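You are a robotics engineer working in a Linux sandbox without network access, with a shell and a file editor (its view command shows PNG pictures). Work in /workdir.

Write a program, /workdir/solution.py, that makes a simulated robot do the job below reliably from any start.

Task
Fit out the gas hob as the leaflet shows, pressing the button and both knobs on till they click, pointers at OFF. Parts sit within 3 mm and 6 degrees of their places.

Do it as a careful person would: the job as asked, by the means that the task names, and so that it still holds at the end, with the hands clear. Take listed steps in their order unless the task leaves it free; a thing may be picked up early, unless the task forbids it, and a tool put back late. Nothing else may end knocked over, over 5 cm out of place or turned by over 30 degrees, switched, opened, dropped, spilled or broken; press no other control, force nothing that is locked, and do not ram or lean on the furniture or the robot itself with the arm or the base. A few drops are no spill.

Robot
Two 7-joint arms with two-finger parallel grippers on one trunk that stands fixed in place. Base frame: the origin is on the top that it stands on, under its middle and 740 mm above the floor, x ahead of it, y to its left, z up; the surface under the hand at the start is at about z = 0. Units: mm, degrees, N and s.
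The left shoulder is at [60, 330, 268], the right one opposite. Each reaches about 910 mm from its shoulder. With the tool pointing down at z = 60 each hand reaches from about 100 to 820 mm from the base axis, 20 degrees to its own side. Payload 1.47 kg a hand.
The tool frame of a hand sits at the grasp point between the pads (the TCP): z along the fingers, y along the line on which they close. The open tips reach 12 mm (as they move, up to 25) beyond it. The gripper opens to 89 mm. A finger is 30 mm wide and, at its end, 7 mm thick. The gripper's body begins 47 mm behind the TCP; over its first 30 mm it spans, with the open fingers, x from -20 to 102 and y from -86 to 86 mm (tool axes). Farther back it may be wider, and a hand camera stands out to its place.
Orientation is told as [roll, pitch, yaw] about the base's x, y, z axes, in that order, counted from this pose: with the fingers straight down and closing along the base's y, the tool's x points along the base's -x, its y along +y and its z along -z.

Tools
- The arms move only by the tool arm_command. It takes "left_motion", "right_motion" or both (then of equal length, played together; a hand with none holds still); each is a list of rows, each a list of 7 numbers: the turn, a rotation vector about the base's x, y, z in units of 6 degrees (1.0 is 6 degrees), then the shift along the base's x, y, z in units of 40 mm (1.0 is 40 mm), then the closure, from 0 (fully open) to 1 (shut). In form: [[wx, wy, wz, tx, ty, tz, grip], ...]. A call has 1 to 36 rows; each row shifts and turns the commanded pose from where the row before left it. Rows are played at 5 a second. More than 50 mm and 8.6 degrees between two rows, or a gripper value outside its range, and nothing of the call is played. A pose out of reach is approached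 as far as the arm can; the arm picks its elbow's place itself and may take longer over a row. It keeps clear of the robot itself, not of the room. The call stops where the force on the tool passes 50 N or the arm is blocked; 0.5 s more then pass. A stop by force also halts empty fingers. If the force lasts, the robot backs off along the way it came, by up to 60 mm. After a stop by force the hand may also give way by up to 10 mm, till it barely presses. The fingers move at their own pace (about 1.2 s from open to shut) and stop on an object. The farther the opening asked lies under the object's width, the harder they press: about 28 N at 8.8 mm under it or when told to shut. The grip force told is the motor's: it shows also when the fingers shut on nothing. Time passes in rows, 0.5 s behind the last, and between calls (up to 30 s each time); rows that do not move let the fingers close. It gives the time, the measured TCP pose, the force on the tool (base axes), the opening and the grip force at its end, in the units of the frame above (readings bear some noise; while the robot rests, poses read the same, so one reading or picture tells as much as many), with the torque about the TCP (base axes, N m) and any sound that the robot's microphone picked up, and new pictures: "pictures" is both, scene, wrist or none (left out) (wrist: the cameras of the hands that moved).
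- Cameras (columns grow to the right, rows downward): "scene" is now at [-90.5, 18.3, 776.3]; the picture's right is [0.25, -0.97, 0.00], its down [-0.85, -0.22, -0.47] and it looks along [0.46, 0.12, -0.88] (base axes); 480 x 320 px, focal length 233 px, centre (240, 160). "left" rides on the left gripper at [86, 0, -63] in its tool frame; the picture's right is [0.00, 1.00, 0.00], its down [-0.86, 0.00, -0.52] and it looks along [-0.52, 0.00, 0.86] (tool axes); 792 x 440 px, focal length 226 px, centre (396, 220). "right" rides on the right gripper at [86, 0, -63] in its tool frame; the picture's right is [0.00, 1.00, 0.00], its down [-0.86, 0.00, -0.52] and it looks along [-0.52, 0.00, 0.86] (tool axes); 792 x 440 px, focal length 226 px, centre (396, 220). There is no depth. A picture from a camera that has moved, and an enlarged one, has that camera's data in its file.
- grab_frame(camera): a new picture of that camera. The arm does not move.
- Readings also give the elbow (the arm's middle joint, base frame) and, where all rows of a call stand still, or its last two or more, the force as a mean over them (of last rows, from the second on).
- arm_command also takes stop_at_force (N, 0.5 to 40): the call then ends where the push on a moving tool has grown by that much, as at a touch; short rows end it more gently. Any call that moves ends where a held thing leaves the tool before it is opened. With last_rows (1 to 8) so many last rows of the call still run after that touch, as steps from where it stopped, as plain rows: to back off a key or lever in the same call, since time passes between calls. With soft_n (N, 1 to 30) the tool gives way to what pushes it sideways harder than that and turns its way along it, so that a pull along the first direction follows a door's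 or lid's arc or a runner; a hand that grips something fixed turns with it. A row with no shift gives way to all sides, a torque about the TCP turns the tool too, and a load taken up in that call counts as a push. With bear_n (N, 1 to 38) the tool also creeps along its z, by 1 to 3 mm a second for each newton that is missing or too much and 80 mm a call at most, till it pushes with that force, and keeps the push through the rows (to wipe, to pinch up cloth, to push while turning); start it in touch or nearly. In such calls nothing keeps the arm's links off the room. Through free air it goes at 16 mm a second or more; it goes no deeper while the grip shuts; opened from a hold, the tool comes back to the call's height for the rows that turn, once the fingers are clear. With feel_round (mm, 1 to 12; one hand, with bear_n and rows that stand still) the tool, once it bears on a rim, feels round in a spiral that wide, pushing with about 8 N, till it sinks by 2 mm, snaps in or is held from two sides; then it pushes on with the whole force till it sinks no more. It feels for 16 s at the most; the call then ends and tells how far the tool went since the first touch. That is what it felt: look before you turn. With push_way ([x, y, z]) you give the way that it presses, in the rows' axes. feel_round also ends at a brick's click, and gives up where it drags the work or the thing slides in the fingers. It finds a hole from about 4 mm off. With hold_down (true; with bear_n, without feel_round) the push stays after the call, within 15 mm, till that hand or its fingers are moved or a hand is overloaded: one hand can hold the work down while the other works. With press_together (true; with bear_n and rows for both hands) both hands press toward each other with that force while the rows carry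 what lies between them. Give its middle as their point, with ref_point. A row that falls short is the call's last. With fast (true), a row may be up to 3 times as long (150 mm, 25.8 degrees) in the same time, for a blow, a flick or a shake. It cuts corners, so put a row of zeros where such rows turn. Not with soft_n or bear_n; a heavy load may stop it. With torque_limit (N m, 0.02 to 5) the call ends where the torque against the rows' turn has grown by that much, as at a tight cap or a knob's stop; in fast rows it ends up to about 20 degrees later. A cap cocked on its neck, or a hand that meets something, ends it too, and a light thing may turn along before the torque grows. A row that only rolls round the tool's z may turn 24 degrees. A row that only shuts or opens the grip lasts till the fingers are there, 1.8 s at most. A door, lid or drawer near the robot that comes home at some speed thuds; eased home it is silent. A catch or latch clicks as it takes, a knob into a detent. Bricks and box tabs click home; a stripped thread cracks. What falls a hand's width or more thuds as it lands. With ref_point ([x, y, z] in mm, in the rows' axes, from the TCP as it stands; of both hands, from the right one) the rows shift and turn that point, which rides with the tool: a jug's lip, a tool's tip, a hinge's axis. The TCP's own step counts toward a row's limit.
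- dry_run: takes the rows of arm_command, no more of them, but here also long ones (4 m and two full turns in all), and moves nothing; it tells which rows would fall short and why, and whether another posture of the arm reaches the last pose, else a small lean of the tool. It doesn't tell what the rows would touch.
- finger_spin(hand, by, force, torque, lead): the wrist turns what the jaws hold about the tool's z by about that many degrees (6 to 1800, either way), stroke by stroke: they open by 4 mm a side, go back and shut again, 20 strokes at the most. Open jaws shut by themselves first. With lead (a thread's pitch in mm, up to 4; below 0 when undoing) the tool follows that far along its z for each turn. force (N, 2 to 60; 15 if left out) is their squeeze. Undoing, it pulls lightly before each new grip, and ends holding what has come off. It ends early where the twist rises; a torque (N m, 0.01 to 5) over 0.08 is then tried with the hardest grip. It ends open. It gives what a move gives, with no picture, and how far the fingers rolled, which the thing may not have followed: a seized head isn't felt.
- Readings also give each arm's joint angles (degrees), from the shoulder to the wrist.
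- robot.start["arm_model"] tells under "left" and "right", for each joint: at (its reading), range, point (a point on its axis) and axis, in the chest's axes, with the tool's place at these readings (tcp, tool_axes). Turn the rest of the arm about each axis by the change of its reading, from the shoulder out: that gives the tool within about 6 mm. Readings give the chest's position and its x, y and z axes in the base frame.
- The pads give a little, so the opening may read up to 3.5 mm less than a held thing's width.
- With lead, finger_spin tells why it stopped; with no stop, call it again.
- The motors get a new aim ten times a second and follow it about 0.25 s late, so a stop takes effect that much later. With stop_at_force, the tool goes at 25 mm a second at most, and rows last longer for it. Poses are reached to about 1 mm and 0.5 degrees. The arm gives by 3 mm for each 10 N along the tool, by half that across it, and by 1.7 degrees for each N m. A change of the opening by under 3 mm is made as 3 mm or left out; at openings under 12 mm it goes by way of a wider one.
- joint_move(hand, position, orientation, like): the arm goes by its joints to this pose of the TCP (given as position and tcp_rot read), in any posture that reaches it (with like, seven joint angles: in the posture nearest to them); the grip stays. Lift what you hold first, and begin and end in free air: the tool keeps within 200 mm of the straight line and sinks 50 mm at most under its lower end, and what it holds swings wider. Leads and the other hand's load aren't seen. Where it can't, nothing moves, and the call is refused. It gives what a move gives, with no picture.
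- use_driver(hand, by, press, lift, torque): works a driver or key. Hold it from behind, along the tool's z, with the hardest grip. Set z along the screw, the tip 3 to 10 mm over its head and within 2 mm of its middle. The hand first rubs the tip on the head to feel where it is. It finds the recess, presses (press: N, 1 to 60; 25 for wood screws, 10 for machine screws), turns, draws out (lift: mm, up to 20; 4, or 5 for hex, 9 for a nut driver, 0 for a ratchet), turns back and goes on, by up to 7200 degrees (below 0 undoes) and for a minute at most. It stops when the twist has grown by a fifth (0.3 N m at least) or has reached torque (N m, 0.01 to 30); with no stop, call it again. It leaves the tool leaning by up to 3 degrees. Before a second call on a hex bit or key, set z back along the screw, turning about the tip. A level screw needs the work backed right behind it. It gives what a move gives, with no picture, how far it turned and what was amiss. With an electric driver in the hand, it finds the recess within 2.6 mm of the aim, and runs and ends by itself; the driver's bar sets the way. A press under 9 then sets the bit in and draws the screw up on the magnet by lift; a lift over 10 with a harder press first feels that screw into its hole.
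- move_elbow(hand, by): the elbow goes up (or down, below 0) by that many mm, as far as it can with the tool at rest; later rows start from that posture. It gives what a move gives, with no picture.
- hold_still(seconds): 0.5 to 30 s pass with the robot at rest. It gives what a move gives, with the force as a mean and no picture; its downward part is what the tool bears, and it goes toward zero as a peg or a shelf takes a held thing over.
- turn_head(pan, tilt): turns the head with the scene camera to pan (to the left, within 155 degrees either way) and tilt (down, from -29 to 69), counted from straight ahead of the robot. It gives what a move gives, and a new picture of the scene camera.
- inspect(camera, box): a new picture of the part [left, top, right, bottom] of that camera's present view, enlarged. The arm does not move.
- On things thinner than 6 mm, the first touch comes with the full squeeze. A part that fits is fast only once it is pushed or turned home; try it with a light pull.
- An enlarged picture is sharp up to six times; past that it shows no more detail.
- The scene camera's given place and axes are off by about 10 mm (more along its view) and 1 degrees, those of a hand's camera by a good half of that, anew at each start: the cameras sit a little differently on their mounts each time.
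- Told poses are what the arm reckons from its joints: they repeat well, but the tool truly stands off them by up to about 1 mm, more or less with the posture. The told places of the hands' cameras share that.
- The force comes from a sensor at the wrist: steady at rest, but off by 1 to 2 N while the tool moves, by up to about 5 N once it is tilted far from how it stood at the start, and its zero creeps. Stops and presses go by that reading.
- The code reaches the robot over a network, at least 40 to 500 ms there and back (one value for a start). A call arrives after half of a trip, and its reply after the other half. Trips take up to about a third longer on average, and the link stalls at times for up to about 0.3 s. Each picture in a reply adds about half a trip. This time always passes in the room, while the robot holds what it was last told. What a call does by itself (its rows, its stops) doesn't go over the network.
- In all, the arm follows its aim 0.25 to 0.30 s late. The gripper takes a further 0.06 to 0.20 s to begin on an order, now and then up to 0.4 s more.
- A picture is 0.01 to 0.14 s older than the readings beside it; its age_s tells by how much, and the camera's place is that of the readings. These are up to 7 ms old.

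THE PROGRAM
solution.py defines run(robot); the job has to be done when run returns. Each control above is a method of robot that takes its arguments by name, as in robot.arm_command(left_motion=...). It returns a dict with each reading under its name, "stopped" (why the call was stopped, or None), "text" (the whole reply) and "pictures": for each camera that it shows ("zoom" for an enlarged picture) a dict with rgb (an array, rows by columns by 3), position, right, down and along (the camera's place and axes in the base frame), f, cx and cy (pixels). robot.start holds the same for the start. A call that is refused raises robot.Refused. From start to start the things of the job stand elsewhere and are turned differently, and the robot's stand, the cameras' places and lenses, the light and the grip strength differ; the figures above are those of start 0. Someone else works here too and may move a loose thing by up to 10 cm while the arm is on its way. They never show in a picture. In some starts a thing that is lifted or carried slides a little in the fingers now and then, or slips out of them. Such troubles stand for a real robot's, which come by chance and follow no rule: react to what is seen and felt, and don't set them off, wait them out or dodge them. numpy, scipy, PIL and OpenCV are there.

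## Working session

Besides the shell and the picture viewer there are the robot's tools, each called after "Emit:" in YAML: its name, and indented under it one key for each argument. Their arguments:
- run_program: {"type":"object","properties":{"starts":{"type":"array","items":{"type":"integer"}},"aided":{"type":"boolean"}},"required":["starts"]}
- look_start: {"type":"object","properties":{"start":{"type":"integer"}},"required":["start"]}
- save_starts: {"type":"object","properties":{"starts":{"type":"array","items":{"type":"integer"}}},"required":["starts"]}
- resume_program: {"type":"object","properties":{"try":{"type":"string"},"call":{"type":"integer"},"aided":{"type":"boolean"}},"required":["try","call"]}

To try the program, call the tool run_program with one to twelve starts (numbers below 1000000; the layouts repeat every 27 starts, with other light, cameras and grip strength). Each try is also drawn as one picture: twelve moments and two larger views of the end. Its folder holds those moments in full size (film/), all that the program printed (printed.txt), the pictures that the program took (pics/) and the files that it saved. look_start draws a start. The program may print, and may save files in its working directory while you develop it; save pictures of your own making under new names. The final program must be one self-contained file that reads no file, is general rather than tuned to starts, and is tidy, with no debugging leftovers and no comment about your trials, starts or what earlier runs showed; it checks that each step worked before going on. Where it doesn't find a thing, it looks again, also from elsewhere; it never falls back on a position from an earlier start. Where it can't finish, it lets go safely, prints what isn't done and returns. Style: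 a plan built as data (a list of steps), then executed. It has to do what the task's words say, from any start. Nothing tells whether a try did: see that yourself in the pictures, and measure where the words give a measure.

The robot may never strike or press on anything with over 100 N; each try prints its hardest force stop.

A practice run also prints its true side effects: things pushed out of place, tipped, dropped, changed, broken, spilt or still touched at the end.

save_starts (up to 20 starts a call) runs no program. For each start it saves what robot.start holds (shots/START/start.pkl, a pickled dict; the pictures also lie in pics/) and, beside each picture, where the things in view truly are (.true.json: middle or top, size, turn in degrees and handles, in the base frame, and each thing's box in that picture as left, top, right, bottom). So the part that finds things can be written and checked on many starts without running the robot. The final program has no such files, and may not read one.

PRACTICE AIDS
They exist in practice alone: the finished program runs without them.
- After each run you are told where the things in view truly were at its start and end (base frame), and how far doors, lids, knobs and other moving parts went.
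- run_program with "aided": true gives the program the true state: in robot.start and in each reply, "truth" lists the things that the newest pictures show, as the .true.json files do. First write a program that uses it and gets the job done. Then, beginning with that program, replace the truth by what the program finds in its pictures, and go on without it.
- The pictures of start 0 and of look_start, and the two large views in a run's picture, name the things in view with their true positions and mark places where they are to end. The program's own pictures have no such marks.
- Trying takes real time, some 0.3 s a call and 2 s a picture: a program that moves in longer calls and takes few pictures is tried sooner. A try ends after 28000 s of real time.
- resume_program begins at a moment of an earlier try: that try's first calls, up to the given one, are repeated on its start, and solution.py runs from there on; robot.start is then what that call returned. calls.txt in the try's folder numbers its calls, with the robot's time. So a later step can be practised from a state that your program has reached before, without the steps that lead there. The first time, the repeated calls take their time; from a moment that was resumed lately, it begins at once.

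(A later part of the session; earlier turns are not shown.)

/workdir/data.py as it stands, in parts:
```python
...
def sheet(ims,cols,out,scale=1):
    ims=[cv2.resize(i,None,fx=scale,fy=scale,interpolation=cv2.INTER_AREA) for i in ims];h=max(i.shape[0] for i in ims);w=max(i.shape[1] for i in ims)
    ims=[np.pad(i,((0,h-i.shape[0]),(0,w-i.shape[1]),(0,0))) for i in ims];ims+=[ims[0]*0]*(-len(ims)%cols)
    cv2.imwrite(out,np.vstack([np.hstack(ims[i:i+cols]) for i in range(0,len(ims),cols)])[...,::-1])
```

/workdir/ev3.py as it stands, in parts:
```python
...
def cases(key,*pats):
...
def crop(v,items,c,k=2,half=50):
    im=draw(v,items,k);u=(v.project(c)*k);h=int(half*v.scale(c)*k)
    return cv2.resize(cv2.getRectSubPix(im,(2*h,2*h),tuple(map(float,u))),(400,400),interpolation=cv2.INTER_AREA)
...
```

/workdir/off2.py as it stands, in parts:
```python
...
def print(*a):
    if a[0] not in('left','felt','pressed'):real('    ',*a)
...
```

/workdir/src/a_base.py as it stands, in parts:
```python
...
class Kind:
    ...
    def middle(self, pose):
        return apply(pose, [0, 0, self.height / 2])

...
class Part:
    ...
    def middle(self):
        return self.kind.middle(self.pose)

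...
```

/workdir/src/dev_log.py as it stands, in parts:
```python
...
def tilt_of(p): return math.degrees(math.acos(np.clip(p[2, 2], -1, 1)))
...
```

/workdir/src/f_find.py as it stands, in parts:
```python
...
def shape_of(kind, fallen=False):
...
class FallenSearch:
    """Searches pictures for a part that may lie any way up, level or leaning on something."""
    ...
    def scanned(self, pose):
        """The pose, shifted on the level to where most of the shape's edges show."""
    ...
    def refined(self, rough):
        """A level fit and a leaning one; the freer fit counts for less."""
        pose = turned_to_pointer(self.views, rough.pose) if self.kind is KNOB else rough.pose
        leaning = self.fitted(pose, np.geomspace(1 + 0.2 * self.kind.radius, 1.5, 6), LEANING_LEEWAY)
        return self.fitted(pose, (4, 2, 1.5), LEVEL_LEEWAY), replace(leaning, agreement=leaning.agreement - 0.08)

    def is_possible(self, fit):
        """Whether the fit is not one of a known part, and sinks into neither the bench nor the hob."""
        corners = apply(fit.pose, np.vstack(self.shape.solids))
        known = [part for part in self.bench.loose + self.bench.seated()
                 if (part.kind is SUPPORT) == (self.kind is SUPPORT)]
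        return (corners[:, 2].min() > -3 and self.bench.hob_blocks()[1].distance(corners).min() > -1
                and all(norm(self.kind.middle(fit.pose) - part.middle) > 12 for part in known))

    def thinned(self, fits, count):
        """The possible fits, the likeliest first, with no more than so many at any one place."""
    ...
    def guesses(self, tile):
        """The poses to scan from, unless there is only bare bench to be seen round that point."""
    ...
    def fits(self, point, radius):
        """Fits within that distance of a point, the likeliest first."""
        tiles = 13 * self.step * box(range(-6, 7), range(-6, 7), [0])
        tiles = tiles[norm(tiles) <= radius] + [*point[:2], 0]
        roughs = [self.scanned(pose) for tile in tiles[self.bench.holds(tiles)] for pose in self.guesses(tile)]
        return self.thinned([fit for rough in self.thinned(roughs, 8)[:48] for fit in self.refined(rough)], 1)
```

```bash
cd /workdir && sed -n 261,470p src/f_find.py; cat src/g_eyes.py
```

```text
        errors, step = misses(state), np.zeros(len(free))
        slopes = np.stack([misses(state + 0.01 * nudge) - errors for nudge in np.eye(len(state))[free]], 1) / 0.01
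        for width in np.array([1, 0.5, 0.3, 0.2, 0.15]) * reach:
            left = errors + slopes @ step
            weights = 1 / (1 + (left / np.maximum(width * scale, 0.4)) ** 2) ** 2 / (1 + (0.7 * scale) ** 2)
            normal = (slopes.T * weights) @ slopes + np.eye(len(free))
            step = -np.linalg.solve(normal, slopes.T @ (weights * errors) + state[free])
        state[free] += step
        pose, mounts = unpack(state)
        for camera, mount in mounts.items():
            camera.mount = mount
    agreeing = np.abs(errors + slopes @ step) < np.maximum(0.8, 0.8 * scale)
    shares = agreeing / sum(match.looked_for for match in matches)
    return Fit(pose, shares.sum(), max(match.looked_for / match.in_all for match in matches),
               shares[np.concatenate([match.sorts for match in matches]) != OUTLINE].sum())


def solid_map(views, grid, bench, blocks=()):
    """For each point of a level grid: 0.5 where a thing is seen, -0.5 where the bench is, 0 where neither."""
    total, weight = np.zeros(grid.shape[:2]), np.full(grid.shape[:2], 1e-4)
    for view in views:
        share = view.shows(grid, blocks) * view.detail(grid) ** 2
        total, weight = total + share * (0.5 - view.at(view.bench, grid)), weight + share
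    return (total / weight * bench.holds(grid)).astype(np.float32)


def likely_places(solid, grid, shape, yaws, band, least):
    """Upright poses at which the shape stands out in a solid map, the clearest first."""
    cell = norm(grid[0, 1] - grid[0, 0])
    scores = np.array([cv2.filter2D(solid, -1, shape.stencil(yaw, cell, band), borderType=cv2.BORDER_CONSTANT)
                       for yaw in yaws])
    best = scores.max(0)
    peaks = np.argwhere((best > least) & (best == cv2.dilate(best, np.ones((9, 9)))))
    return [upright(*grid[i, j, :2], 0, yaws[np.argmax(scores[:, i, j])])
            for i, j in sorted(peaks, key=lambda peak: -best[tuple(peak)])]


def bench_grid(bench, cell, z, around=None):
    """A level grid over the whole bench, or else close round a point."""
    corners = apply(bench.top, box(*np.outer(bench.top_half, (-1, 1)), [0]))[:, :2]
    low, high = corners.min(0), corners.max(0)
    return level_grid(*((low, high) if around is None else (around[:2] - CLOSE_BY, around[:2] + CLOSE_BY)), cell, z)


def find_hob(views, bench):
    """The rough pose of the hob's plate, either way round, or None."""
    grid = bench_grid(bench, 6, PLATE_Z)
    places = likely_places(solid_map(views, grid, bench), grid, HOB_SHAPE, range(0, 180, 3), 24, 0.5)
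    return places[0] if places else None


def calibrate_on_hob(views, rough, cameras):
    """Fits the hob and the cameras' mounts together. The cups and sockets tell which end is which."""
    fit = fit_shape(views, HOB_SHAPE, rough, LEVEL_LEEWAY, (16, 10, 6, 4), cameras=cameras)
    fit = max((fit_shape(views, HOB_SHAPE, fit.pose @ upright(0, 0, 0, yaw), LEVEL_LEEWAY, (2,)) for yaw in (0, 180)),
              key=lambda fit: fit.agreement)
    return fit_shape(views, HOB_SHAPE, fit.pose, LEVEL_LEEWAY, (2.5, 1.5, 1.5), cameras=cameras)


def find_leaflet(views, bench):
    """The pose of the leaflet, which stands with its back to the wall, or None."""
    views = [view for view in views if view.eye[2] > LEAFLET_HEIGHT + 50]
    grid, blocks = bench_grid(bench, 6, 0), bench.hob_blocks()
    yaws = yaw_of(bench.top) + np.arange(-45, 46, 3)
    places = likely_places(solid_map(views, grid, bench, blocks), grid, LEAFLET_SHAPE, yaws, 24, 0.2)
    places = [place for place in places if bench.holds(apply(place, circle((0, 40), 80, 0))).all()][:4]
    fits = [fit_shape(views, LEAFLET_SHAPE, place, LEVEL_LEEWAY, (40, 25, 12, 6, 4), blocks) for place in places]
    return max(fits, key=lambda fit: fit.agreement).pose if fits else None


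def best_views(views, point, blocks, count=3):
    """The pictures that show a point, the closest first."""
    showing = [view for view in views if view.shows(point + ring(12, 0, 4), blocks).mean() > 0.6]
    return sorted(showing, key=lambda view: -view.detail(point))[:count]


def fit_part(views, kind, pose, reaches, blocks=()):
    """Fits a part that stands at about that pose."""
    fit = fit_shape(views, shape_of(kind), pose, LEVEL_LEEWAY, reaches, blocks)
    if kind is KNOB and fit.agreement:
        fit.pose = turned_to_pointer(views, fit.pose)
    return fit


def turned_to_pointer(views, pose):
    """A knob's pose, turned about its axis so that its y runs along the white pointer."""
    angles = np.arange(-180, 180, 2.0)
    rays = apply(pose, np.linspace((0, 6, KNOB.height), (0, 13, KNOB.height), 6) @ turn(Z, -angles))
    light = sum(view.at(view.shade, rays).mean(1) * view.scale(pose[:3, 3]) ** 2 for view in views)
    rough = pose @ upright(0, 0, 0, angles[np.argmax(gaussian_filter1d(light, 4, mode="wrap"))])
    fit = fit_shape(views, POINTER_SHAPE, rough, LEVEL_LEEWAY * 2, (2, 1.2, 0.8))
    return rough @ upright(0, 0, 0, yaw_of(inverse(rough) @ fit.pose)) if fit.is_sure else rough


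def fit_held(view, grip, tool, tolerance):
    """Fits a part in the fingers. Unless it looks to be where it was, it may have slid or swung."""
    kind, expected = grip.kind, tool @ inverse(grip.tool)
    fit = fit_shape([view], shape_of(kind), expected, LEVEL_LEEWAY, (4, 3, 2, 1.5))
    if not fit.is_sure or apart(fit.pose, expected) > tolerance:
        pads = tool @ upright(0, 0, tip_reach(kind.width) - 4)
        swings = (0, 10, -10, 20, -20, 32, -32) if kind is SUPPORT else (0,)
        guesses = [raised(pads @ make_pose(np.zeros(3), turn(Y, swing)) @ inverse(pads) @ expected, height)
                   for swing in swings for height in (0, -5, 5)]
        fits = [fit_shape([view], shape_of(kind), guess, np.array([4, 2, 4, 1, 6, 8.0]), (8, 5, 3, 2, 1.5), pivot=pads)
                for guess in guesses]
        fit = max(fits, key=lambda fit: fit.sureness)
    if kind is KNOB:
        fit.pose = turned_to_pointer([view], fit.pose)
    return fit


def looks_gone(views, part, blocks):
    """Whether a picture shows the bare bench where the part was."""
    points = apply(part.pose, part_spheres(part.kind)[:, :3])
    return any(view.shows(points, blocks).mean() > 0.7 and np.median(view.at(view.bench, points)) > 0.7
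               for view in views)


def find_parts(views, bench, around=None):
    """The parts that stand on the bench in these pictures, as (kind, fit), the surest first."""
    blocks, sightings = bench.screens(), []
    for kinds, z, yaws in (([SUPPORT], 34, range(0, 90, 4)), (ROUND_KINDS, 14, [0])):
        grid = bench_grid(bench, 4, z, around)
        solid = solid_map(views, grid, bench, blocks)
        for kind in kinds:
            for place in likely_places(solid, grid, shape_of(kind), yaws, 8, 0.25)[:12]:
                closest = best_views(views, raised(place, z)[:3, 3], blocks)
                sightings.append((kind, fit_part(closest, kind, place, (9, 6, 4, 2), blocks)))
    kept = []
    for kind, fit in sorted(sightings, key=lambda sighting: -sighting[1].sureness):
        if fit.is_sure and all(apart(fit.pose, other.pose) > 25 for _, other in kept):
            kept.append((kind, fit))
    return kept


def ways_to_lie(kind):
    """The tips and yaws with which a fallen part may come to rest. A flat one may lean on something."""
    if kind is SUPPORT:
        return [(UPRIGHT, yaw) for yaw in range(0, 90, 5)]
    leaning = list(itertools.product((20, 40, 140, 160), range(0, 360, 30))) if kind.rim else []
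    return [(UPRIGHT, 0), (UPSIDE_DOWN, 0)] + [(ON_ITS_SIDE, yaw) for yaw in range(0, 360, 15)] + leaning


@dataclass
class FallenSearch:
    """Searches pictures for a part that may lie any way up, level or leaning on something."""
    views: list
    bench: Bench
    kind: Kind

    def __post_init__(self):
        self.shape, self.blocks = shape_of(self.kind, fallen=True), self.bench.screens()
        self.step = 2 + 0.05 * self.kind.radius
        self.shifts = self.step * box(range(-6, 7), range(-6, 7), [0])

    def scanned(self, pose):
        """The pose, shifted on the level to where most of the shape's edges show."""
        middle, found = self.kind.middle(pose), [np.zeros((10, len(self.shifts)))]
        for edges in filter(None, (expected_edges(view, self.shape, pose, self.blocks) for view in self.views)):
            shifts = edges.view.project(middle + self.shifts) - edges.view.project(middle)
            strength = edge_strength(edges, self.shape.colour, shifts, 0.6 * self.step * edges.view.scale(middle))
            found.append(np.clip(strength[edges.sorts != SPOT] / FAINTEST_EDGE - 0.5, 0, 1))
        shares = np.vstack(found).mean(0)
        return Fit(make_pose(self.shifts[np.argmax(shares)]) @ pose, shares.max(), 1.0)

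    def fitted(self, pose, reaches, leeway):
        rolling = np.r_[0, 0, 0, 8 * (tip_of(pose) == ON_ITS_SIDE), 0, 0]
        pivot = upright(*self.kind.middle(pose), math.degrees(math.atan2(pose[Y, Z], pose[X, Z])))
        return fit_shape(self.views, self.shape, pose, leeway + rolling, reaches, self.blocks, pivot)

    def refined(self, rough):
        """A level fit and a leaning one; the freer fit counts for less."""
        pose = turned_to_pointer(self.views, rough.pose) if self.kind is KNOB else rough.pose
        leaning = self.fitted(pose, np.geomspace(1 + 0.2 * self.kind.radius, 1.5, 6), LEANING_LEEWAY)
        return self.fitted(pose, (4, 2, 1.5), LEVEL_LEEWAY), replace(leaning, agreement=leaning.agreement - 0.08)

    def is_possible(self, fit):
        """Whether the fit is not one of a known part, and sinks into neither the bench nor the hob."""
        corners = apply(fit.pose, np.vstack(self.shape.solids))
        known = [part for part in self.bench.loose + self.bench.seated()
                 if (part.kind is SUPPORT) == (self.kind is SUPPORT)]
        return (corners[:, 2].min() > -3 and self.bench.hob_blocks()[1].distance(corners).min() > -1
                and all(norm(self.kind.middle(fit.pose) - part.middle) > 12 for part in known))

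    def thinned(self, fits, count):
        """The possible fits, the likeliest first, with no more than so many at any one place."""
        kept = []
        for fit in filter(self.is_possible, sorted(fits, key=lambda fit: -fit.merit)[:600]):
            near = [norm(self.kind.middle(fit.pose) - self.kind.middle(other.pose)) < 20 for other in kept]
            if fit.agreement > 0.2 and sum(near) < count:
                kept.append(fit)
        return kept

    def guesses(self, tile):
        """The poses to scan from, unless there is only bare bench to be seen round that point."""
        points = tile + 1.3 * self.shifts + 9 * UP
        covered = [view.shows(points) & (view.at(view.bench, points) < 0.5) for view in self.views]
        floors = self.bench.floors(tile, 6 * self.step) if np.sum(covered) > 3 else []
        poses = [self.kind.lying(*tile[:2], *way) for way in ways_to_lie(self.kind)]
        lowest = [apply(pose, np.vstack(self.shape.solids))[:, 2].min() for pose in poses]
        return [raised(pose, floor - low) for floor in floors for pose, low in zip(poses, lowest)]

    def fits(self, point, radius):
        """Fits within that distance of a point, the likeliest first."""
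        tiles = 13 * self.step * box(range(-6, 7), range(-6, 7), [0])
        tiles = tiles[norm(tiles) <= radius] + [*point[:2], 0]
        roughs = [self.scanned(pose) for tile in tiles[self.bench.holds(tiles)] for pose in self.guesses(tile)]
        return self.thinned([fit for rough in self.thinned(roughs, 8)[:48] for fit in self.refined(rough)], 1)

# ----------------------------------------------------------------------------------------------------
# Looking

SEAT_TOLERANCE = 2.7
POINTER_AIM, POINTER_TOLERANCE = 3.0, 4.8       # before and after the press


class Eyes:
    """Takes the pictures and keeps the bench's record up to date from them."""

    def __init__(self, rig):
        self.rig, self.bench = rig, rig.bench
        self.cameras = {name: Camera(picture) for name, picture in rig.robot.start["pictures"].items()}
        self.overviews = []

    def view(self, camera, picture, covers=()):
        return View(picture, self.cameras[camera], np.vstack([self.rig.spheres(), *covers]))

    def wide(self, hand, covers=()):
        return self.view(hand.side, self.rig.call("grab_frame", camera=hand.side)["pictures"][hand.side], covers)

    def zoomed(self, hand, part, margin=14.0, covers=()):
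        """An enlarged picture of a part."""
        told = self.rig.robot.start["pictures"][hand.side]
        size, focal = np.array(np.shape(told["rgb"])[1::-1]), told["f"]
        camera = hand.pose @ HAND_CAMERA @ self.cameras[hand.side].correction()
        local = apply(inverse(camera), part.middle + 0.2 * part.kind.height * UP)
        reach = size * np.clip((1.3 * part.kind.radius + margin) * focal / local[2] / size[1], 1 / 12, 1 / 2)
        middle = np.clip(size / 2 + focal * local[:2] / local[2], reach, size - reach)
        box = [round(edge) for edge in (*(middle - reach), *(middle + reach))]
        picture = self.rig.call("inspect", camera=hand.side, box=box)["pictures"]["zoom"]
        return self.view(hand.side, picture, covers)

    def head_sweep(self, pans, tilt):
        return [self.view("scene", self.rig.call("turn_head", pan=pan, tilt=tilt)["pictures"]["scene"])
                for pan in pans]

    def spin(self, hand, posture):
        """Pictures from one posture with the hand rolled to three angles."""
        views = []
        space = hand.space(self.bench.obstacles(), parked=True)
        for roll in hand.nearest_first(-120, 0, 120):
            goal = np.r_[posture[:6], roll]
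            if np.min(space.clearance(goal)) > 15 and hand.try_travel(goal):
                views.append(self.wide(hand))
        return views

    def lookouts(self, hand, near):
        """Postures high over the bench with their distances from a pose, the nearest first."""
        poses = [hand.plumb_at(apply(upright(*hand.arm.shoulder[:2], 400, azimuth), [radius, 0, 0]))
                 for azimuth in range(-90, 91, 45) for radius in (300, 540)]
        found = [(apart(pose, near), hand, hand.posture_for(pose)) for pose in poses if self.bench.holds(pose[:3, 3])]
        return sorted((lookout for lookout in found if lookout[2] is not None), key=lambda lookout: lookout[0])

    def visits(self, hand, choices):
        """Takes the hand to one pose of each choice, the first that it can reach, and yields its posture."""
        for poses in choices:
            posture = first(map(hand.posture_for, poses))
            if posture is not None and hand.try_travel(posture):
                yield posture

    def hob_views(self, hand):
        """Pictures from close above the hob, looking four ways in turn."""
        hob = self.bench.hob
        spots = sorted(apply(hob, box(range(-160, 161, 40), (-50, 0, 50), [215])), key=lambda spot: (
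            norm(spot[:2] - hob[:2, 3]) / 3 + abs(norm(spot[:2] - hand.arm.shoulder[:2]) - 420)))
        choices = [[hand.plumb_at(spot, roll) @ upright(-70, 0) for spot in spots]
                   for roll in hand.nearest_first(-135, -45, 45, 135)]
        return [self.wide(hand) for _ in self.visits(hand, choices)]

    def go_round(self, point):
        """Holds a camera on three sides of a point in turn, if the hands get there, and yields its hand."""
        count = 0
        for hand in sorted(self.rig.hands, key=lambda hand: norm(point - hand.arm.shoulder) + 250 * hand.is_parked):
            choices = [[hand.plumb_at(point + height * UP, roll + more) @ upright(back, 0)
                        for back in (0, 60, -60, 130) for height in (130, 190) for more in (0, 30, -30)]
                       for roll in hand.nearest_first(-110, 0, 110)]
            hand.set_opening(FULL_OPENING)
            for _ in self.visits(hand, choices):
                count += 1
                yield hand
            if count > 1:
                return

    def find_bench(self):
        for pans, tilt in (((-85, 85, 15), 52), ((50, -50, -130, 130, 0), 65)):
            self.overviews += self.head_sweep(pans, tilt)
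            found = find_bench_top(self.overviews)
            if found:
                self.bench.top, self.bench.top_half = found
                return
        raise DeadEnd("the bench top is not in sight")

    def refine_bench(self):
        """Measure the bench top again, with the head's camera calibrated on the hob."""
        fit = fit_shape(self.overviews, HOB_SHAPE, self.bench.hob, np.zeros(6), (30, 16, 10, 6, 4),
                        cameras=[self.cameras["scene"]])
        found = fit.agreement > 0.7 and find_bench_top(self.overviews)
        if found:
            self.bench.top, self.bench.top_half = found

    def survey(self):
        """Find the hob, the leaflet and the parts, and calibrate the hands' cameras on the hob."""
        bench, hands, views = self.bench, self.rig.hands, []
        bench.hob = bench.leaflet = None
        for lookouts in itertools.zip_longest(*(self.lookouts(hand, bench.top) for hand in hands)):
            for _, hand, posture in filter(None, lookouts):
                views += self.spin(hand, posture)
            bench.hob = find_hob(views, bench)
            bench.leaflet = None if bench.hob is None else find_leaflet(views, bench)
            if bench.leaflet is None:
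                continue
            for hand in sorted(hands, key=lambda hand: hand.is_parked):
                views += self.hob_views(hand)
            fit = calibrate_on_hob(views, bench.hob, [self.cameras[hand.side] for hand in hands])
            bench.hob, bench.leaflet = fit.pose, find_leaflet(views, bench)
            if fit.agreement > 0.55 and bench.leaflet is not None:
                self.note_parts(views)
                return
            bench.hob = bench.leaflet = None
        raise DeadEnd("the hob and its leaflet are not in sight")

    def note_parts(self, views, around=None):
        """Bring the list of loose parts up to date, the latest seen last. Gives those that were seen."""
        bench, blocks, seen = self.bench, self.bench.screens(), []
        for part in list(bench.loose):
            if part.stands_on_bench and (around is None or norm((part.middle - around)[:2]) < CLOSE_BY):
                under_hand = part.kind is SUPPORT and around is not None
                closest = views if under_hand else best_views(views, part.middle, blocks)
                fit = fit_part(closest, part.kind, part.pose, (7, 4, 2), blocks)
                if fit.is_sure:
                    part.pose = fit.pose
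                    seen.append(part)
                elif looks_gone(closest, part, blocks):
                    bench.forget(part)
        for kind, fit in find_parts(views, bench, around):
            rivals = [part for part in bench.loose if apart(part.pose, fit.pose) < 25]
            if kind not in bench.fallen and all(part.stands_on_bench and part not in seen and fit.in_sight > 0.85
                                                for part in rivals):
                seen.append(Part(kind, fit.pose))
                bench.loose = [part for part in bench.loose if part not in rivals]
        ranked = seen + [part for part in reversed(bench.loose) if part not in seen]
        bench.loose = [part for index, part in enumerate(ranked)
                       if sum(other.kind is part.kind for other in ranked[:index]) < bench.still_loose(part.kind)][::-1]
        return [part for part in seen if part in bench.loose]

    def sweeps(self, near):
        """Pictures from one lookout after another, beginning near a pose."""
        lookouts = [lookout for hand in self.rig.hands for lookout in self.lookouts(hand, near)]
        for _, hand, posture in sorted(lookouts, key=lambda lookout: lookout[0] + 150 * lookout[1].is_parked):
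            yield self.spin(hand, posture)

    def search(self, kind, point, radius):
        """Fits of a fallen part within that distance of a point, from pictures taken all round it."""
        bench, suspect = self.bench, Part(kind, make_pose(point - kind.height / 2 * UP))
        bars = [placed(bar_spheres(), part.pose) for part in bench.loose + bench.seated() if part.kind is SUPPORT]
        views = [self.zoomed(hand, suspect, 25 + 0.7 * radius, bars) for hand in self.go_round(point)]
        return FallenSearch(views, bench, kind).fits(point, radius)

    def find_fallen(self, kind):
        """Search the bench area by area, from where the part was lost, with a close look at each suspect."""
        bench, near = self.bench, self.bench.last_seen.get(kind, self.bench.top)[:3, 3]
        areas = apply(bench.top, level_grid(120 - bench.top_half, bench.top_half - 60, 205, 0).reshape(-1, 3))
        for area in [near, *sorted(areas, key=lambda area: norm(area - near))]:
            suspects = self.search(kind, np.r_[area[:2], 40], 170)[:3]
            for point in [kind.middle(fit.pose) for fit in suspects if fit.sureness > 0.45]:
                pose = first(fit.pose for fit in self.search(kind, point, 0) if fit.is_sure)
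                if pose is not None:
                    bench.loose.append(Part(kind, pose))
                    bench.fallen.remove(kind)
                    return

    def look_for(self, kind):
        """Look until a loose part of this kind is known, and any that fell. Tells whether one is."""
        def known():
            return any(part.kind is kind for part in self.bench.loose)

        if kind in self.bench.fallen:
            self.find_fallen(kind)
        elif not known():
            for views in self.sweeps(self.bench.last_seen.get(kind, self.bench.top)):
                self.note_parts(views)
                if known():
                    break
        return known()

    def measure_loose(self, hand, part):
        """Measure the part under the hand, and those round it. A fallen part has had its close look."""
        if part.stands_on_bench and part not in self.note_parts([self.wide(hand)], hand.pose[:3, 3]):
            self.bench.forget(part)
            raise Setback(f"the {part.kind.name} is no longer where it was")

    def measure_held(self, hand, tolerance=0.7):
        """Measure how the part sits in the fingers."""
        grip = hand.held
        fit = fit_held(self.zoomed(hand, hand.load), grip, hand.pose, tolerance)
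        if fit.sureness < 0.45:
            raise Setback(f"the {grip.kind.name} does not sit well in the fingers")
        hand.held = Grip(grip.kind, inverse(fit.pose) @ hand.pose)

    def measure_hob(self, hand):
        """Measure the hob from the posture in which the hand is to work on it."""
        covers = [placed(part_spheres(part.kind), part.pose) for part in self.bench.seated() + [hand.load]]
        fit = fit_shape([self.wide(hand, covers)], HOB_SHAPE, self.bench.hob, np.array([3, 3, 1, 0.2, 0.2, 1]),
                        (6, 3, 2, 1.5))
        if fit.agreement < 0.35:
            raise HobMoved("the hob is no longer where it was")
        here = apply(inverse(self.bench.hob), hand.pose[:3, 3] * [1, 1, 0] + CUP_Z * UP)
        self.bench.hob = upright(*apply(fit.pose, here)[:2], 0, yaw_of(fit.pose)) @ upright(*-here[:2])

    def fit_at_seat(self, views, step):
        """Fits the step's part at its seat. Gives the fit and by how much the part is shifted and turned."""
        seat, period = self.bench.seat(step), step.kind.period
        fit = fit_part(views, step.kind, seat, (8, 5, 3, 1.5))
        return fit, apart(fit.pose, seat), abs(wrap(yaw_of(inverse(seat) @ fit.pose), period)) if period else 0

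    def check_seated(self, hand, step, most_turn):
        """Look at a part that was let go. One that is not on its seat counts as loose again."""
        fit, shifted, turned = self.fit_at_seat([self.zoomed(hand, Part(step.kind, self.bench.seat(step)))], step)
        if fit.sureness < 0.45 or shifted > SEAT_TOLERANCE or turned > most_turn:
            self.bench.undo(step)
            raise Setback(f"the {step.kind.name} is not on its seat")

    def look_over(self):
        """Look the hob over and undo the steps whose parts have left their seats. Caps hide the crowns."""
        views = self.hob_views(self.rig.working_hand)
        for step, part in list(zip(self.bench.fitted, self.bench.seated())):
            closest = best_views(views, part.middle, ())
            fit, shifted, _ = self.fit_at_seat(closest, step)
            if closest and step.kind.colour != "light" and (fit.agreement < 0.35 or shifted > 5):
                self.bench.undo(step)
```

```bash
cd /workdir && cat src/h_work.py src/dev_log.py src/dev_flip.py; cat p.py ev3.py
```

```text
# ----------------------------------------------------------------------------------------------------
# Doing the steps

TRIES_PER_STEP = 20
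LOW_HOVER = 30.0
SEATED_WITHIN = 1.8
PRESS_FORCES = (20, 30, 40, 40)


class Fitter:
    def __init__(self, robot):
        self.bench = Bench()
        self.rig = Rig(robot, self.bench)
        self.eyes = Eyes(self.rig)
        self.chooser = Chooser(self.bench, self.rig.hands, self.rig.feet)

    def approach(self, move):
        """Come down over the part in two stages, looking at it each time. Gives the way down to the grip."""
        hand, part = move.hand, move.part
        hand.set_opening(part.kind.width + OPEN_TO_TAKE)
        for _ in range(4):
            descent = self.chooser.taking(hand, move.grip, part.pose, near=None if hand.is_parked else hand.posture)
            if descent is None:
                raise Setback(f"the {part.kind.name} needs another grip")
            hand.travel(descent.hover)
            for height in (LOW_HOVER, 0):
                before = part.pose
                self.eyes.measure_loose(hand, part)
                pose = followed(descent.pose, before, part)
                room = hand.space(self.bench.obstacles(without=part)).tool_clearance(pose)
                if apart(pose, descent.pose) > 12 or angle_between(pose, descent.pose) > 10 or room < LEAST_ROOM:
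                    break
                descent.pose = pose
                if not height:
                    return descent
                if not hand.glide(raised(pose, descent.height)) or not hand.glide(raised(pose, height)):
                    hand.failed.append(descent.hover)
                    break
            hand.rise(descent.pose[2, 3] + descent.height)
        raise Setback(f"the hand does not get down to the {part.kind.name}")

    def grasp(self, move):
        hand, kind = move.hand, move.part.kind
        descent = self.approach(move)
        there = hand.glide(raised(descent.pose, LOW_HOVER)) and hand.glide(descent.pose, 5, stop_at_force=6)
        if there:
            hand.set_opening(0)
        else:
            hand.failed.append(descent.hover)
        if not there or abs(hand.opening - kind.width) > 4.5:
            hand.set_opening(kind.width + OPEN_TO_TAKE)
            self.bench.doubt(move.part)
            raise Setback(f"the fingers did not get hold of the {kind.name}")
        return descent

    def take(self, move):
        hand, part = move.hand, move.part
        descent, is_upright = self.grasp(move), tip_of(part.pose) == UPRIGHT
        self.bench.forget(part)
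        hand.held = Grip(part.kind, inverse(part.pose) @ hand.pose)
        if is_upright:
            self.eyes.measure_held(hand, tolerance=3)
        hand.glide(raised(descent.pose, descent.height), 12)
        if is_upright:
            self.eyes.measure_held(hand)

    def let_go(self, hand, width, height):
        hand.held = None
        hand.set_opening(width + OPEN_TO_LEAVE)
        hand.rise(height)

    def slide(self, move):
        hand, part = move.hand, move.part
        descent = self.grasp(move)
        start = hand.pose
        hand.glide(make_pose(move.slide + 2 * UP) @ hand.aim, 5, stop_at_force=12)
        part.pose = make_pose((hand.pose[:3, 3] - start[:3, 3]) * [1, 1, 0]) @ part.pose
        self.let_go(hand, part.kind.width + 6, descent.pose[2, 3] + descent.height)

    def bring_over(self, hand, place, free):
        """Carry the held part over a place; gives the way down and the pose that the part is to have."""
        for short in (0, 3):
            descent = self.chooser.leaving(hand, hand.held, raised(place, short), free, hand.posture)
            if descent:
                hand.travel(descent.hover)
                return descent, make_pose(place[:3, 3], (descent.pose @ inverse(hand.held.tool))[:3, :3])
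        raise Setback(f"the {hand.held.kind.name} cannot be put there with this grip")

    def put_down(self, hand, place):
        kind = hand.held.kind
        descent, place = self.bring_over(hand, place, free=True)
        hand.glide(raised(descent.pose, -4), 4, stop_at_force=3)
        part = Part(kind, place)
        self.bench.loose.append(part)
        if not part.stands_on_bench or hand.load.lowest > 3:
            self.bench.doubt(part)
        self.let_go(hand, kind.width, descent.pose[2, 3] + descent.height)

    def put_away(self, hand):
        """Set the held part down upright on the nearest free spot, or else on what is under it."""
        part = hand.load
        hand.rise(hand.aim[2, 3] + self.bench.carrying_height() - part.lowest)
        for spot in self.chooser.free_spots(part, [hand])[:20]:
            if self.chooser.leaving(hand, hand.held, part.kind.lying(*spot), free=True):
                return self.put_down(hand, part.kind.lying(*spot))
        return self.lower_and_let_go(hand)

    def lower_and_let_go(self, hand):
        part, height = hand.load, hand.aim[2, 3]
        self.bench.doubt(part)
        hand.glide(raised(hand.aim, -height), 5, stop_at_force=3)
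        self.let_go(hand, part.kind.width, height)

    def lower_onto_seat(self, hand, step, target):
        """Lower the part until it bears, feeling for the seat if it catches. Tells whether it sank home."""
        def is_home():
            return hand.pose[2, 3] - target[2, 3] < SEATED_WITHIN

        heavy = step.kind is SUPPORT
        if not hand.settle(raised(target, step.lead + 3)):
            return False
        hand.glide(raised(hand.aim, -step.lead - 9), 2, stop_at_force=10 if heavy else 5)
        if not is_home():
            hand.command(hand.still(2), bear_n=12 if heavy else 8, feel_round=4)
            hand.aim = hand.pose
            hand.check_load()
        return is_home()

    def fit(self, hand, step):
        """Put the held part on its seat and let go."""
        for _ in range(3):
            descent, place = self.bring_over(hand, self.bench.seat(step), free=False)
            on_hob, top = inverse(self.bench.hob) @ place, descent.pose[2, 3] + descent.height
            self.eyes.measure_held(hand)
            if hand.glide(raised(self.bench.hob @ on_hob @ hand.held.tool, step.lead + 14), 12):
                self.eyes.measure_hob(hand)
                self.eyes.measure_held(hand)
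                if self.lower_onto_seat(hand, step, self.bench.hob @ on_hob @ hand.held.tool):
                    self.bench.fitted.append(step)
                    self.let_go(hand, step.kind.width, top)
                    return self.eyes.check_seated(hand, step, POINTER_AIM)
            else:
                hand.failed.append(descent.hover)
            hand.rise(top)
        raise Setback(f"the {step.kind.name} does not go onto its seat")

    def press(self, hand, step, clicks_before):
        """Press a seated part with the shut fingertips until it has clicked."""
        seat, top = self.bench.seat(step), step.seat[2] + step.kind.height + tip_reach(0)
        over, height = make_pose([*seat[:2, 3], top], hand.aim[:3, :3]), hand.aim[2, 3]
        hand.set_opening(0)
        for force in PRESS_FORCES:
            if self.rig.clicks > clicks_before:
                break
            hand.glide(raised(over, 6))
            hand.glide(raised(over, -20), 1, stop_at_force=force)
        hand.rise(height)
        self.eyes.check_seated(hand, step, POINTER_TOLERANCE)
        if self.rig.clicks == clicks_before:
            self.bench.undo(step)
            raise Setback(f"the {step.kind.name} did not click")

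    def next_move(self, step):
        """The next move toward a step. If there is none, its parts are looked for anew."""
        for _ in range(2):
            move = self.eyes.look_for(step.kind) and self.chooser.choose(step)
            if move:
                return move
            self.bench.fallen.add(step.kind)
            for part in [part for part in self.bench.loose if part.kind is step.kind]:
                self.bench.doubt(part)
        raise DeadEnd(f"no {step.kind.name} is in sight and in reach")

    def advance(self, step):
        """Make the next move toward a step."""
        move = self.next_move(step)
        if move.slide is not None:
            return self.slide(move)
        self.take(move)
        if move.onward is not None:
            return self.put_down(move.hand, move.onward)
        clicks = self.rig.clicks
        self.fit(move.hand, step)
        return self.press(move.hand, step, clicks) if step.press else None

    def clear_hands(self):
        """Put down what is held and lift the hands clear of everything."""
        for hand in self.rig.hands:
            for release in (self.put_away, self.lower_and_let_go):
                try:
                    if hand.held:
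                        release(hand)
                except Setback as setback:
                    print(setback)
            hand.rise(self.bench.carrying_height() + 40)

    def attempt(self, step):
        try:
            self.advance(step)
        except Setback as setback:
            print(f"{step.label}: {setback}")
            self.clear_hands()
            if isinstance(setback, HobMoved):
                self.eyes.survey()

    def work_through(self, plan):
        """Work on the first step that is not done, until a last look shows that all are."""
        self.eyes.find_bench()
        self.eyes.survey()
        self.eyes.refine_bench()
        tries = dict.fromkeys(plan, 0)
        while step := first(step for step in plan if step not in self.bench.fitted):
            tries[step] += 1
            if tries[step] > TRIES_PER_STEP:
                raise DeadEnd(f"giving up on this step: {step.label}")
            self.attempt(step)
            if len(self.bench.fitted) == len(plan):
                self.eyes.look_over()


def followed(tool, before, part):
    """The tool's pose, moved along with a part that was thought to lie at `before`."""
    spin = yaw_of(inverse(before) @ part.pose)
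    needless = spin - wrap(spin, part.kind.period) if part.kind.period else spin
    return part.pose @ upright(0, 0, 0, -needless) @ inverse(before) @ tool


def run(robot):
    fitter = Fitter(robot)
    try:
        fitter.work_through(PLAN)
    except (DeadEnd, Setback, robot.Refused) as trouble:
        print(trouble)
    fitter.clear_hands()
    undone = [step.label for step in PLAN if step not in fitter.bench.fitted]
    print("Not done: " + "; ".join(undone) if undone else "The hob is fitted out.")


# ======== development logging
import sys, pickle, time, traceback, os
np.set_printoptions(precision=1, suppress=True, linewidth=200)
LOG = []; TAG = ['']
_call = Rig.call
def call(self, control, **a):
    self.n = getattr(self, 'n', 0) + 1
    try:
        r = _call(self, control, **a)
    except Exception as e:
        print('   REFUSED', self.n, control, {k: np.round(v, 0).tolist() if isinstance(v, list) else v for k, v in a.items() if 'motion' not in k}, str(e)[:160]); raise
    if r.get('pictures'): self.truth = r.get('truth')
    ex = [ln[:200] for ln in r['text'].split('\n') if not ln.startswith(('left_', 'right_', 'chest', 'head', 'time_s', 'truth')) and 'joints allow' not in ln and 'stops so far' not in ln] if 'time_s' in r and not r.get('pictures') else []
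    ex = [e.replace("the commanded pose now lies on the row's line, as far along as the tool got", '').replace('the force on the tool changed by as much as was asked', 'touch') for e in ex]
    ex = [e.replace('stopped in row 2 (left hand): it sank and bears again, or is held from two sides; the commanded pose is now the measured one', 'sank').replace('stopped in row 2 (right hand): it sank and bears again, or is held from two sides; the commanded pose is now the measured one', 'sank').replace('tool went since the first touch', 'went').replace(' hand out of reach, approached as far as the arm can', ' SHORT') for e in ex]
    if ex and not (len(ex) == 1 and 'touch; ' in ex[0] and a.get('stop_at_force') in (3, 5, 10, 20)):
        h = a.get('hand') or ('left' if 'left_motion' in a else 'right')
        print('  ', self.n, r['time_s'], control, h, r[h + '_position'], r[h + '_tcp_rot'], 'w', r[h + '_grip_width'], *ex)
    return r
Rig.call = call
_view = Eyes.view
def view(self, camera, picture, covers=()):
    v = _view(self, camera, picture, covers)
    hand = next((h for h in self.rig.hands if h.side == camera), None)
    f = sys._getframe(1); names = []
    while f is not None and len(names) < 5:
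        names.append(f.f_code.co_name); f = f.f_back
    LOG.append(dict(n=getattr(self.rig, 'n', 0), camera=camera, by=names, step=TAG[0], picture={k: x for k, x in picture.items() if k != 'rgb'}, body=self.rig.spheres(), truth=getattr(self.rig, 'truth', None),
                    tool=hand and hand.pose, opening=hand and hand.opening, mount=self.cameras[camera].mount.copy(), held=hand and hand.held and (hand.held.kind.name, hand.held.tool),
                    hob=self.bench.hob, leaflet=self.bench.leaflet, top=(self.bench.top, self.bench.top_half), loose=[(p.kind.name, p.pose) for p in self.bench.loose], fitted=[PLAN.index(s) for s in self.bench.fitted]))
    return v
Eyes.view = view
def after(cls, name, fn):
    old = getattr(cls, name)
    def new(self, *a, **k):
        r = old(self, *a, **k); fn(self, r, *a); return r
    setattr(cls, name, new)
_do = Fitter.attempt
def do(self, step, *a):
    if TAG[0] != step.label: print('==', step.label, 'call', self.rig.n, 't', self.rig.readings['time_s'], 'pic', len(LOG))
    TAG[0] = step.label
    return _do(self, step, *a)
Fitter.attempt = do
def tilt_of(p): return math.degrees(math.acos(np.clip(p[2, 2], -1, 1)))
def pitch_of(m):
    t = min((m.part.pose @ upright(0, 0, 0, a) @ m.grip.tool for a in m.grip.turns(m.part.pose, False)), key=lambda t: t[2, 2]); return round(math.degrees(math.asin(t[2, 0])))
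after(Chooser, 'choose', lambda s, m, step: print('   NO MOVE') if m is None else print('   move', m.hand.side, pitch_of(m), m.part.middle.round(), '' if m.onward is None else (m.onward[:2, 3].round(), tip_of(m.onward)), '' if m.slide is None else m.slide.round(), *([f'TILT {tilt_of(m.part.pose):.0f}'] if tilt_of(m.part.pose) > 1 else []), *([f'SQUEEZE {s.squeeze}'] if s.squeeze else [])))
_ff = FallenSearch.fits
def _fits(self, point, radius):
    t0 = time.time(); fits = _ff(self, point, radius); kind = self.kind
    T = {(tuple(t['centre']), t.get('tilt')) for e in LOG[-3:] for t in e['truth'] or [] if 'centre' in t and t['name'].endswith(kind.name) and norm((t['centre'] - point)[:2]) < 60 + radius}
    print('  ', 'scout' if radius else 'close', point[:2].round(), 'pic', len(LOG) - 1, len(self.views), *[f'-> {kind.middle(f.pose).round()} t{tilt_of(f.pose):.0f} {f.sureness:.2f}' for f in fits[:2 if radius else 1] if f.sureness > .4], *T, f'{time.time() - t0:.0f}s')
    LOG[-1]['scouted' if radius else 'examined'] = (kind.name, point, len(self.views))
    return fits
FallenSearch.fits = _fits
after(Eyes, 'survey', lambda s, r: print('hob', s.bench.hob[:2, 3], round(yaw_of(s.bench.hob), 1), 'leaflet', s.bench.leaflet[:2, 3], 'parts', len(s.bench.loose), s.cameras['left'].mount, s.cameras['right'].mount))
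after(Fitter, 'lower_onto_seat', lambda s, r, hand, step, t: print('   home', r, (hand.pose - t)[:3, 3] @ t[:3, :3] * [1, 1, -1]))
after(Eyes, 'fit_at_seat', lambda s, r, views, step, *a: print('   on seat', bool(r[0].sureness > .6 and r[1] < 1.5 and r[2] < 2) or sys._getframe(2).f_code.co_name == 'look_over' and bool(step.kind.colour == 'light' or r[0].agreement > .5 and r[1] < 3), step.kind.name, f'{r[1]:.1f} mm {r[2]:.1f} deg {r[0].agreement:.2f} {r[0].in_sight:.2f} pic', len(LOG) - 1))
_held = fit_held
def fit_held(view, grip, tool, tolerance):
    f = _held(view, grip, tool, tolerance); p = tool @ inverse(grip.tool); d = (f.pose - p)[:3, 3] @ tool[:3, :3]
    if np.abs(d).max() > (2.5 if tolerance > 1 else .7) or f.sureness < .62: print('   SLID pic', len(LOG) - 1, d, f'tilt {tilt_of(f.pose):.1f} {f.agreement:.2f} {f.in_sight:.2f}')
    return f
_run = run
def run(robot):
    real = sys.stdout; sys.stdout = open('out.txt', 'w', buffering=1); t0 = time.time()
    try:
        _run(robot)
    except Exception:
        print(traceback.format_exc())
    print('real s', round(time.time() - t0), 'cpu', round(time.process_time()))
    pickle.dump(LOG, open('log.pkl', 'wb')); sys.stdout = real


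# ======== harness: upset each part once before it is fitted
def work_through(self, plan):
    self.eyes.find_bench(); self.eyes.survey(); self.eyes.refine_bench(); bench = self.bench
    random = np.random.default_rng(int(bench.hob[0, 3]))
    for index, step in enumerate(plan):
        kind = step.kind; TAG[0] = 'upset ' + kind.name
        how = 'hob' if kind is SUPPORT else random.choice(['side', 'hob', 'toss', 'toss'] if index < 4 else ['hob', 'hob', 'toss'])
        print('== upset', kind.name, how, 'call', self.rig.n); print('UPSET', kind.name, how)
        try:
            self.eyes.look_for(kind); part = next(p for p in bench.loose if p.kind is kind)
            move = how != 'hob' and replace(self.chooser, bench=bench.less(part)).lay_ready(part, ON_ITS_SIDE) or self.chooser.choose(step)
            self.take(move); hand = move.hand
            if how == 'side' and move.onward is not None: self.put_down(hand, move.onward)
            else:
                for _ in range(40):
                    spot = apply(bench.hob, [random.uniform(-170, 100), random.uniform(-80, 80), 110 + 5 * (index > 5)]) if how == 'hob' else np.r_[self.chooser.free_spots(part, [hand])[0], 45]
                    if how == 'hob' and kind is SUPPORT: spot = bench.seat(step)[:3, 3] + [*random.uniform(-45, 45, 2), 70]
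                    pose = kind.lying(*spot[:2], 0 if how == 'hob' else random.uniform(125, 150), random.uniform(0, 360), spot[2] + 15 * (how != 'hob'))
                    goal = next((q for a in range(0, 360, 30) for q in [hand.posture_for(pose @ upright(0, 0, 0, a) @ hand.held.tool, 8)] if q is not None), None)
                    if goal is not None and hand.try_travel(goal): break
                else: raise Setback('no place to drop it')
                load = hand.load; hand.held = None; hand.set_opening(kind.width + 20); bench.doubt(load); self.clear_hands()
        except Setback as s:
            print('SETBACK', s); self.clear_hands()
        LIMIT[0] = self.rig.n + 260
        for _ in range(20):
            todo = first(s for s in plan[:index + 1] if s not in bench.fitted)
            if todo: self.attempt(todo)
        LIMIT[0] = 1e9
Fitter.work_through = work_through
LIMIT = [1e9]
def limited(s, r, *a):
    if s.rig.n > LIMIT[0]: LIMIT[0] = 1e9; raise DeadEnd('HARNESS LIMIT')
after(Eyes, 'wide', limited)
import glob,sys,time,os
os.environ['OMP_NUM_THREADS']='1'
exec(''.join(open(f).read() for f in sorted(glob.glob('/workdir/src/?_*.py'))))
from data import *
import lay
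np.set_printoptions(precision=2,suppress=True,linewidth=170)
KINDS={k.name:k for k in ROUND_KINDS+(SUPPORT,)};KINDS['hob knob']=KNOB
def tpose(t): return upright(*t['centre'][:2],t['centre'][2]-t['size'][2]/2,t['yaw'])
def pic(e): return dict(e['picture'],rgb=rgb(e))
def runs(*pats): return [r[5:] for p in pats for r in sorted(glob.glob(f'runs/{p}*')) if os.path.exists(r+'/log.pkl')]
def startno(r): return int(r.split('start')[1])
import pickle,json
def cams(r,L):
    C={}
    for k in('scene','left','right'):
        f=f'runs/{r}/pics/000_{k}.png'
        C[k]=Camera(dict(rgb=cv2.imread(f)[...,::-1])) if os.path.exists(f) else Camera(pic(next(e for e in L if e['camera']==k)))
    return C
def mk(e,C,extra=None):
    return View(pic(e),C[e['camera']],e['body'] if extra is None else np.vstack([e['body'],extra]))
def truths(r,name): return [tpose(t) for t in lay.truth(startno(r)) if t['name']==name]
def dp(a,b,period=360): return np.r_[a[:2,3]-b[:2,3],wrap(yaw_of(a)-yaw_of(b),period)]
def draw(view,items,k=2,reach=1.5,box=None):
    im=cv2.resize(np.clip(255*((view.colours-8).clip(0)/255)**.7,0,255).astype('u1'),None,fx=k,fy=k,interpolation=cv2.INTER_CUBIC)
    for shape,pose in items:
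        P=shape.edges(pose,view.eye)[0];W=apply(pose,P);S=view.shows(W)
        m=match_edges(view,shape,pose,reach)
        for u,s in zip(view.project(W),S):
            if np.abs(u).max()<3000:cv2.circle(im,tuple(((u+.5)*k-.5).round().astype(int)),1,(255,0,0) if s else (0,0,255),-1)
        for u in (m.pixels if m else []):cv2.circle(im,tuple(((u+.5)*k-.5).round().astype(int)),1,(255,255,0),-1)
    return im
CAL=pickle.load(open('v/cal.pkl','rb')) if os.path.exists('v/cal.pkl') else {}
def setup(r):
    L=load(r);C=cams(r,L);c=CAL[r]
    for k in C:C[k].mount=c['mounts'][k]
    return L,C,Bench(c['top'],c['top_half'],c['hob'],c['leaflet'])
def robust(A,y,s=.4):
    w=np.ones(len(y))
    for _ in range(8):
        x=np.linalg.solve((A.T*w)@A+1e-3*np.eye(A.shape[1]),A.T@(w*y));w=1/(1+((y-A@x)/s)**2)**2
    return x,np.median(np.abs(y-A@x)),len(y)
def slopes(m,pose,dirs):
    e=m.misses(pose);W=apply(pose,m.points)
    return e,np.stack([((m.view.project(W+.1*(d@pose[:3,:3].T))-m.view.project(W))*m.normals).sum(1)/.1 for d in dirs],1)
def covers(b,e):
    S=[np.zeros((0,4))];items=[(PLAN[i].kind,b.seat(PLAN[i])) for i in e['fitted']]
    if e['held']:items.append((KINDS[e['held'][0]],e['tool']@inverse(e['held'][1])))
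    for k,p in items:s=part_spheres(k);S.append(np.c_[apply(p,s[:,:3]),s[:,3]])
    return np.vstack(S)
class FakeRobot:
    class Refused(Exception): pass
    def __init__(s,n): s.start=pickle.load(open(f'shots/{n}/start.pkl','rb'))
def bench_of(e):
    b=Bench(*e['top'],e['hob'],e['leaflet']);b.loose=[Part(KINDS[n],p) for n,p in e['loose']];b.fitted=[PLAN[i] for i in e['fitted']];return b
def world(run,i):
    e=pickle.load(open(f'runs/{run}/log.pkl','rb'))[i];b=bench_of(e);rig=Rig(FakeRobot(0),b);return b,rig,Chooser(b,rig.hands,rig.feet)
def tilt_of(p): return math.degrees(math.acos(np.clip(p[2,2],-1,1)))
import re
def surveyed(r):
    L=load(r);C=cams(r,L);first=next(e for e in L if 'measure_loose' in e['by'])
    line=next(l for l in open(f'runs/{r}/out.txt') if l.startswith('hob '));m=re.findall(r'\[([^\]]*)\]',line)
    C['left'].mount,C['right'].mount=(np.array(x.split(),float) for x in m[-2:])
    return L,C,bench_of(first),[mk(e,C) for e in L[:L.index(first) if 0 else next(i for i,e in enumerate(L) if e is first)] if 'survey' in e['by']]
from p import *
import copy
from multiprocessing import Pool
def cases(key,*pats):
    for r in runs(*pats):
        L=load(r);C=cams(r,L)
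        for i,e in enumerate(L):
            if key in e and e[key][2]:
                name,point,n=e[key];C={k:copy.copy(c) for k,c in C.items()};b=bench_of(e)
                for x in L[i-n+1:i+1]:C[x['camera']].mount=x['mount']
                T=[t for x in L[i-n+1:i+1] for t in x['truth'] or [] if 'centre' in t and t['name'].endswith(name) and norm((t['centre']-point)[:2])<(70 if key=='examined' else 190)]
                bars=np.vstack([np.zeros((0,4))]+[placed(bar_spheres(),p.pose) for p in b.loose+b.seated() if p.kind is SUPPORT])
                yield r,i,KINDS[name],point,(lambda L=L,C=C,i=i,n=n,bars=bars:[mk(x,C,bars) for x in L[i-n+1:i+1]]),b,T[-1] if T else None
def crop(v,items,c,k=2,half=50):
    im=draw(v,items,k);u=(v.project(c)*k);h=int(half*v.scale(c)*k)
    return cv2.resize(cv2.getRectSubPix(im,(2*h,2*h),tuple(map(float,u))),(400,400),interpolation=cv2.INTER_AREA)
def job(k):
    r,i,kind,point,mv,b,T=CS[k];V=mv();t=time.time();c=np.array(T['centre'])+[3,-3,0]
    F=FallenSearch(V,b,kind).fits(c,0);f=F[0] if F else Fit(np.eye(4));m=kind.middle(f.pose)
    bad=f.sureness<.68 or norm(m-T['centre'])>3 or abs(T.get('tilt',0)-tilt_of(f.pose))>5
    return bad,f'{r} {i} {kind.name} sure {f.sureness:.2f} sight {f.in_sight:.2f} tilt {tilt_of(f.pose):.0f} / {T.get("tilt")} {(m-T["centre"]).round()} {time.time()-t:.1f}s',[crop(v,[(shape_of(kind,True),f.pose)],c) for v in (V*3)[:3]] if bad else []
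if __name__=='__main__':
    CS=[c for c in cases('examined',*sys.argv[1:]) if c[-1]];ims=[]
    with Pool(2) as P_:
        for bad,l,im in P_.imap(job,range(len(CS))):
            if bad:print(l,flush=True);ims+=im
    print(len(CS),'cases')
    if ims: sheet(ims[:12],3,'v/a.png',.8)
```

```bash
cd /workdir && cat > x.py <<'E'
from ev3 import *
CS=[c for c in cases('examined','030_start7') if c[-1] and c[1]==62]
r,i,kind,point,mv,b,T=CS[0];V=mv();c=np.array(T['centre'])+[3,-3,0]
S=FallenSearch(V,b,kind)
roughs=[S.scanned(p) for p in S.guesses(np.r_[c[:2],0])]
print(T)
for ro in S.thinned(roughs,8):
    for f in S.refined(ro):
        print(round(tilt_of(ro.pose)),'->',round(tilt_of(f.pose)),(kind.middle(f.pose)-T['centre']),f'{f.agreement:.2f} {f.markings:.2f} {f.merit:.2f}',S.is_possible(f))
F=S.fits(c,0)
sheet([crop(v,[(shape_of(kind,True),F[0].pose)],c,half=25) for v in (V*3)[:3]],3,'v/a.png',.9)
E
python3 x.py
```

```text
{'name': 'spark button', 'centre': [661.0, -442.0, 9.0], 'size': [22.0, 22.0, 18.0], 'yaw': 28.0, 'tilt': 180, 'foot_top_z': [0.0, 18.0]}
180 -> 180 [0.28 0.32 0.  ] 0.92 0.08 1.07 True
180 -> 180 [0.3  0.32 0.  ] 0.84 0.08 0.97 True
90 -> 90 [ 0.25 -0.51  1.9 ] 0.50 0.03 0.53 True
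90 -> 85 [ 0.23 -0.42  2.  ] 0.46 0.03 0.49 True
0 -> 0 [0.13 0.35 0.  ] 0.61 0.14 0.76 True
0 -> 1 [0.33 0.25 2.54] 0.88 0.23 1.09 True
90 -> 90 [ 1.07 -0.19  1.9 ] 0.53 0.02 0.56 True
90 -> 98 [0.99 0.03 1.25] 0.41 0.01 0.41 True
90 -> 90 [ 0.69 -0.37  1.9 ] 0.46 0.01 0.47 True
90 -> 82 [ 0.44 -0.38  1.72] 0.37 0.05 0.41 True
90 -> 90 [-0.3   0.33  1.9 ] 0.53 0.01 0.54 True
90 -> 82 [-0.3   0.57  1.77] 0.46 0.01 0.47 True
90 -> 90 [ 0.55 -0.63  1.9 ] 0.55 0.03 0.58 True
90 -> 84 [ 0.42 -0.53  1.67] 0.51 0.04 0.55 True
90 -> 90 [-0.04 -0.42  1.9 ] 0.52 0.03 0.55 True
90 -> 94 [-0.12 -0.52  1.45] 0.41 0.03 0.44 True
```

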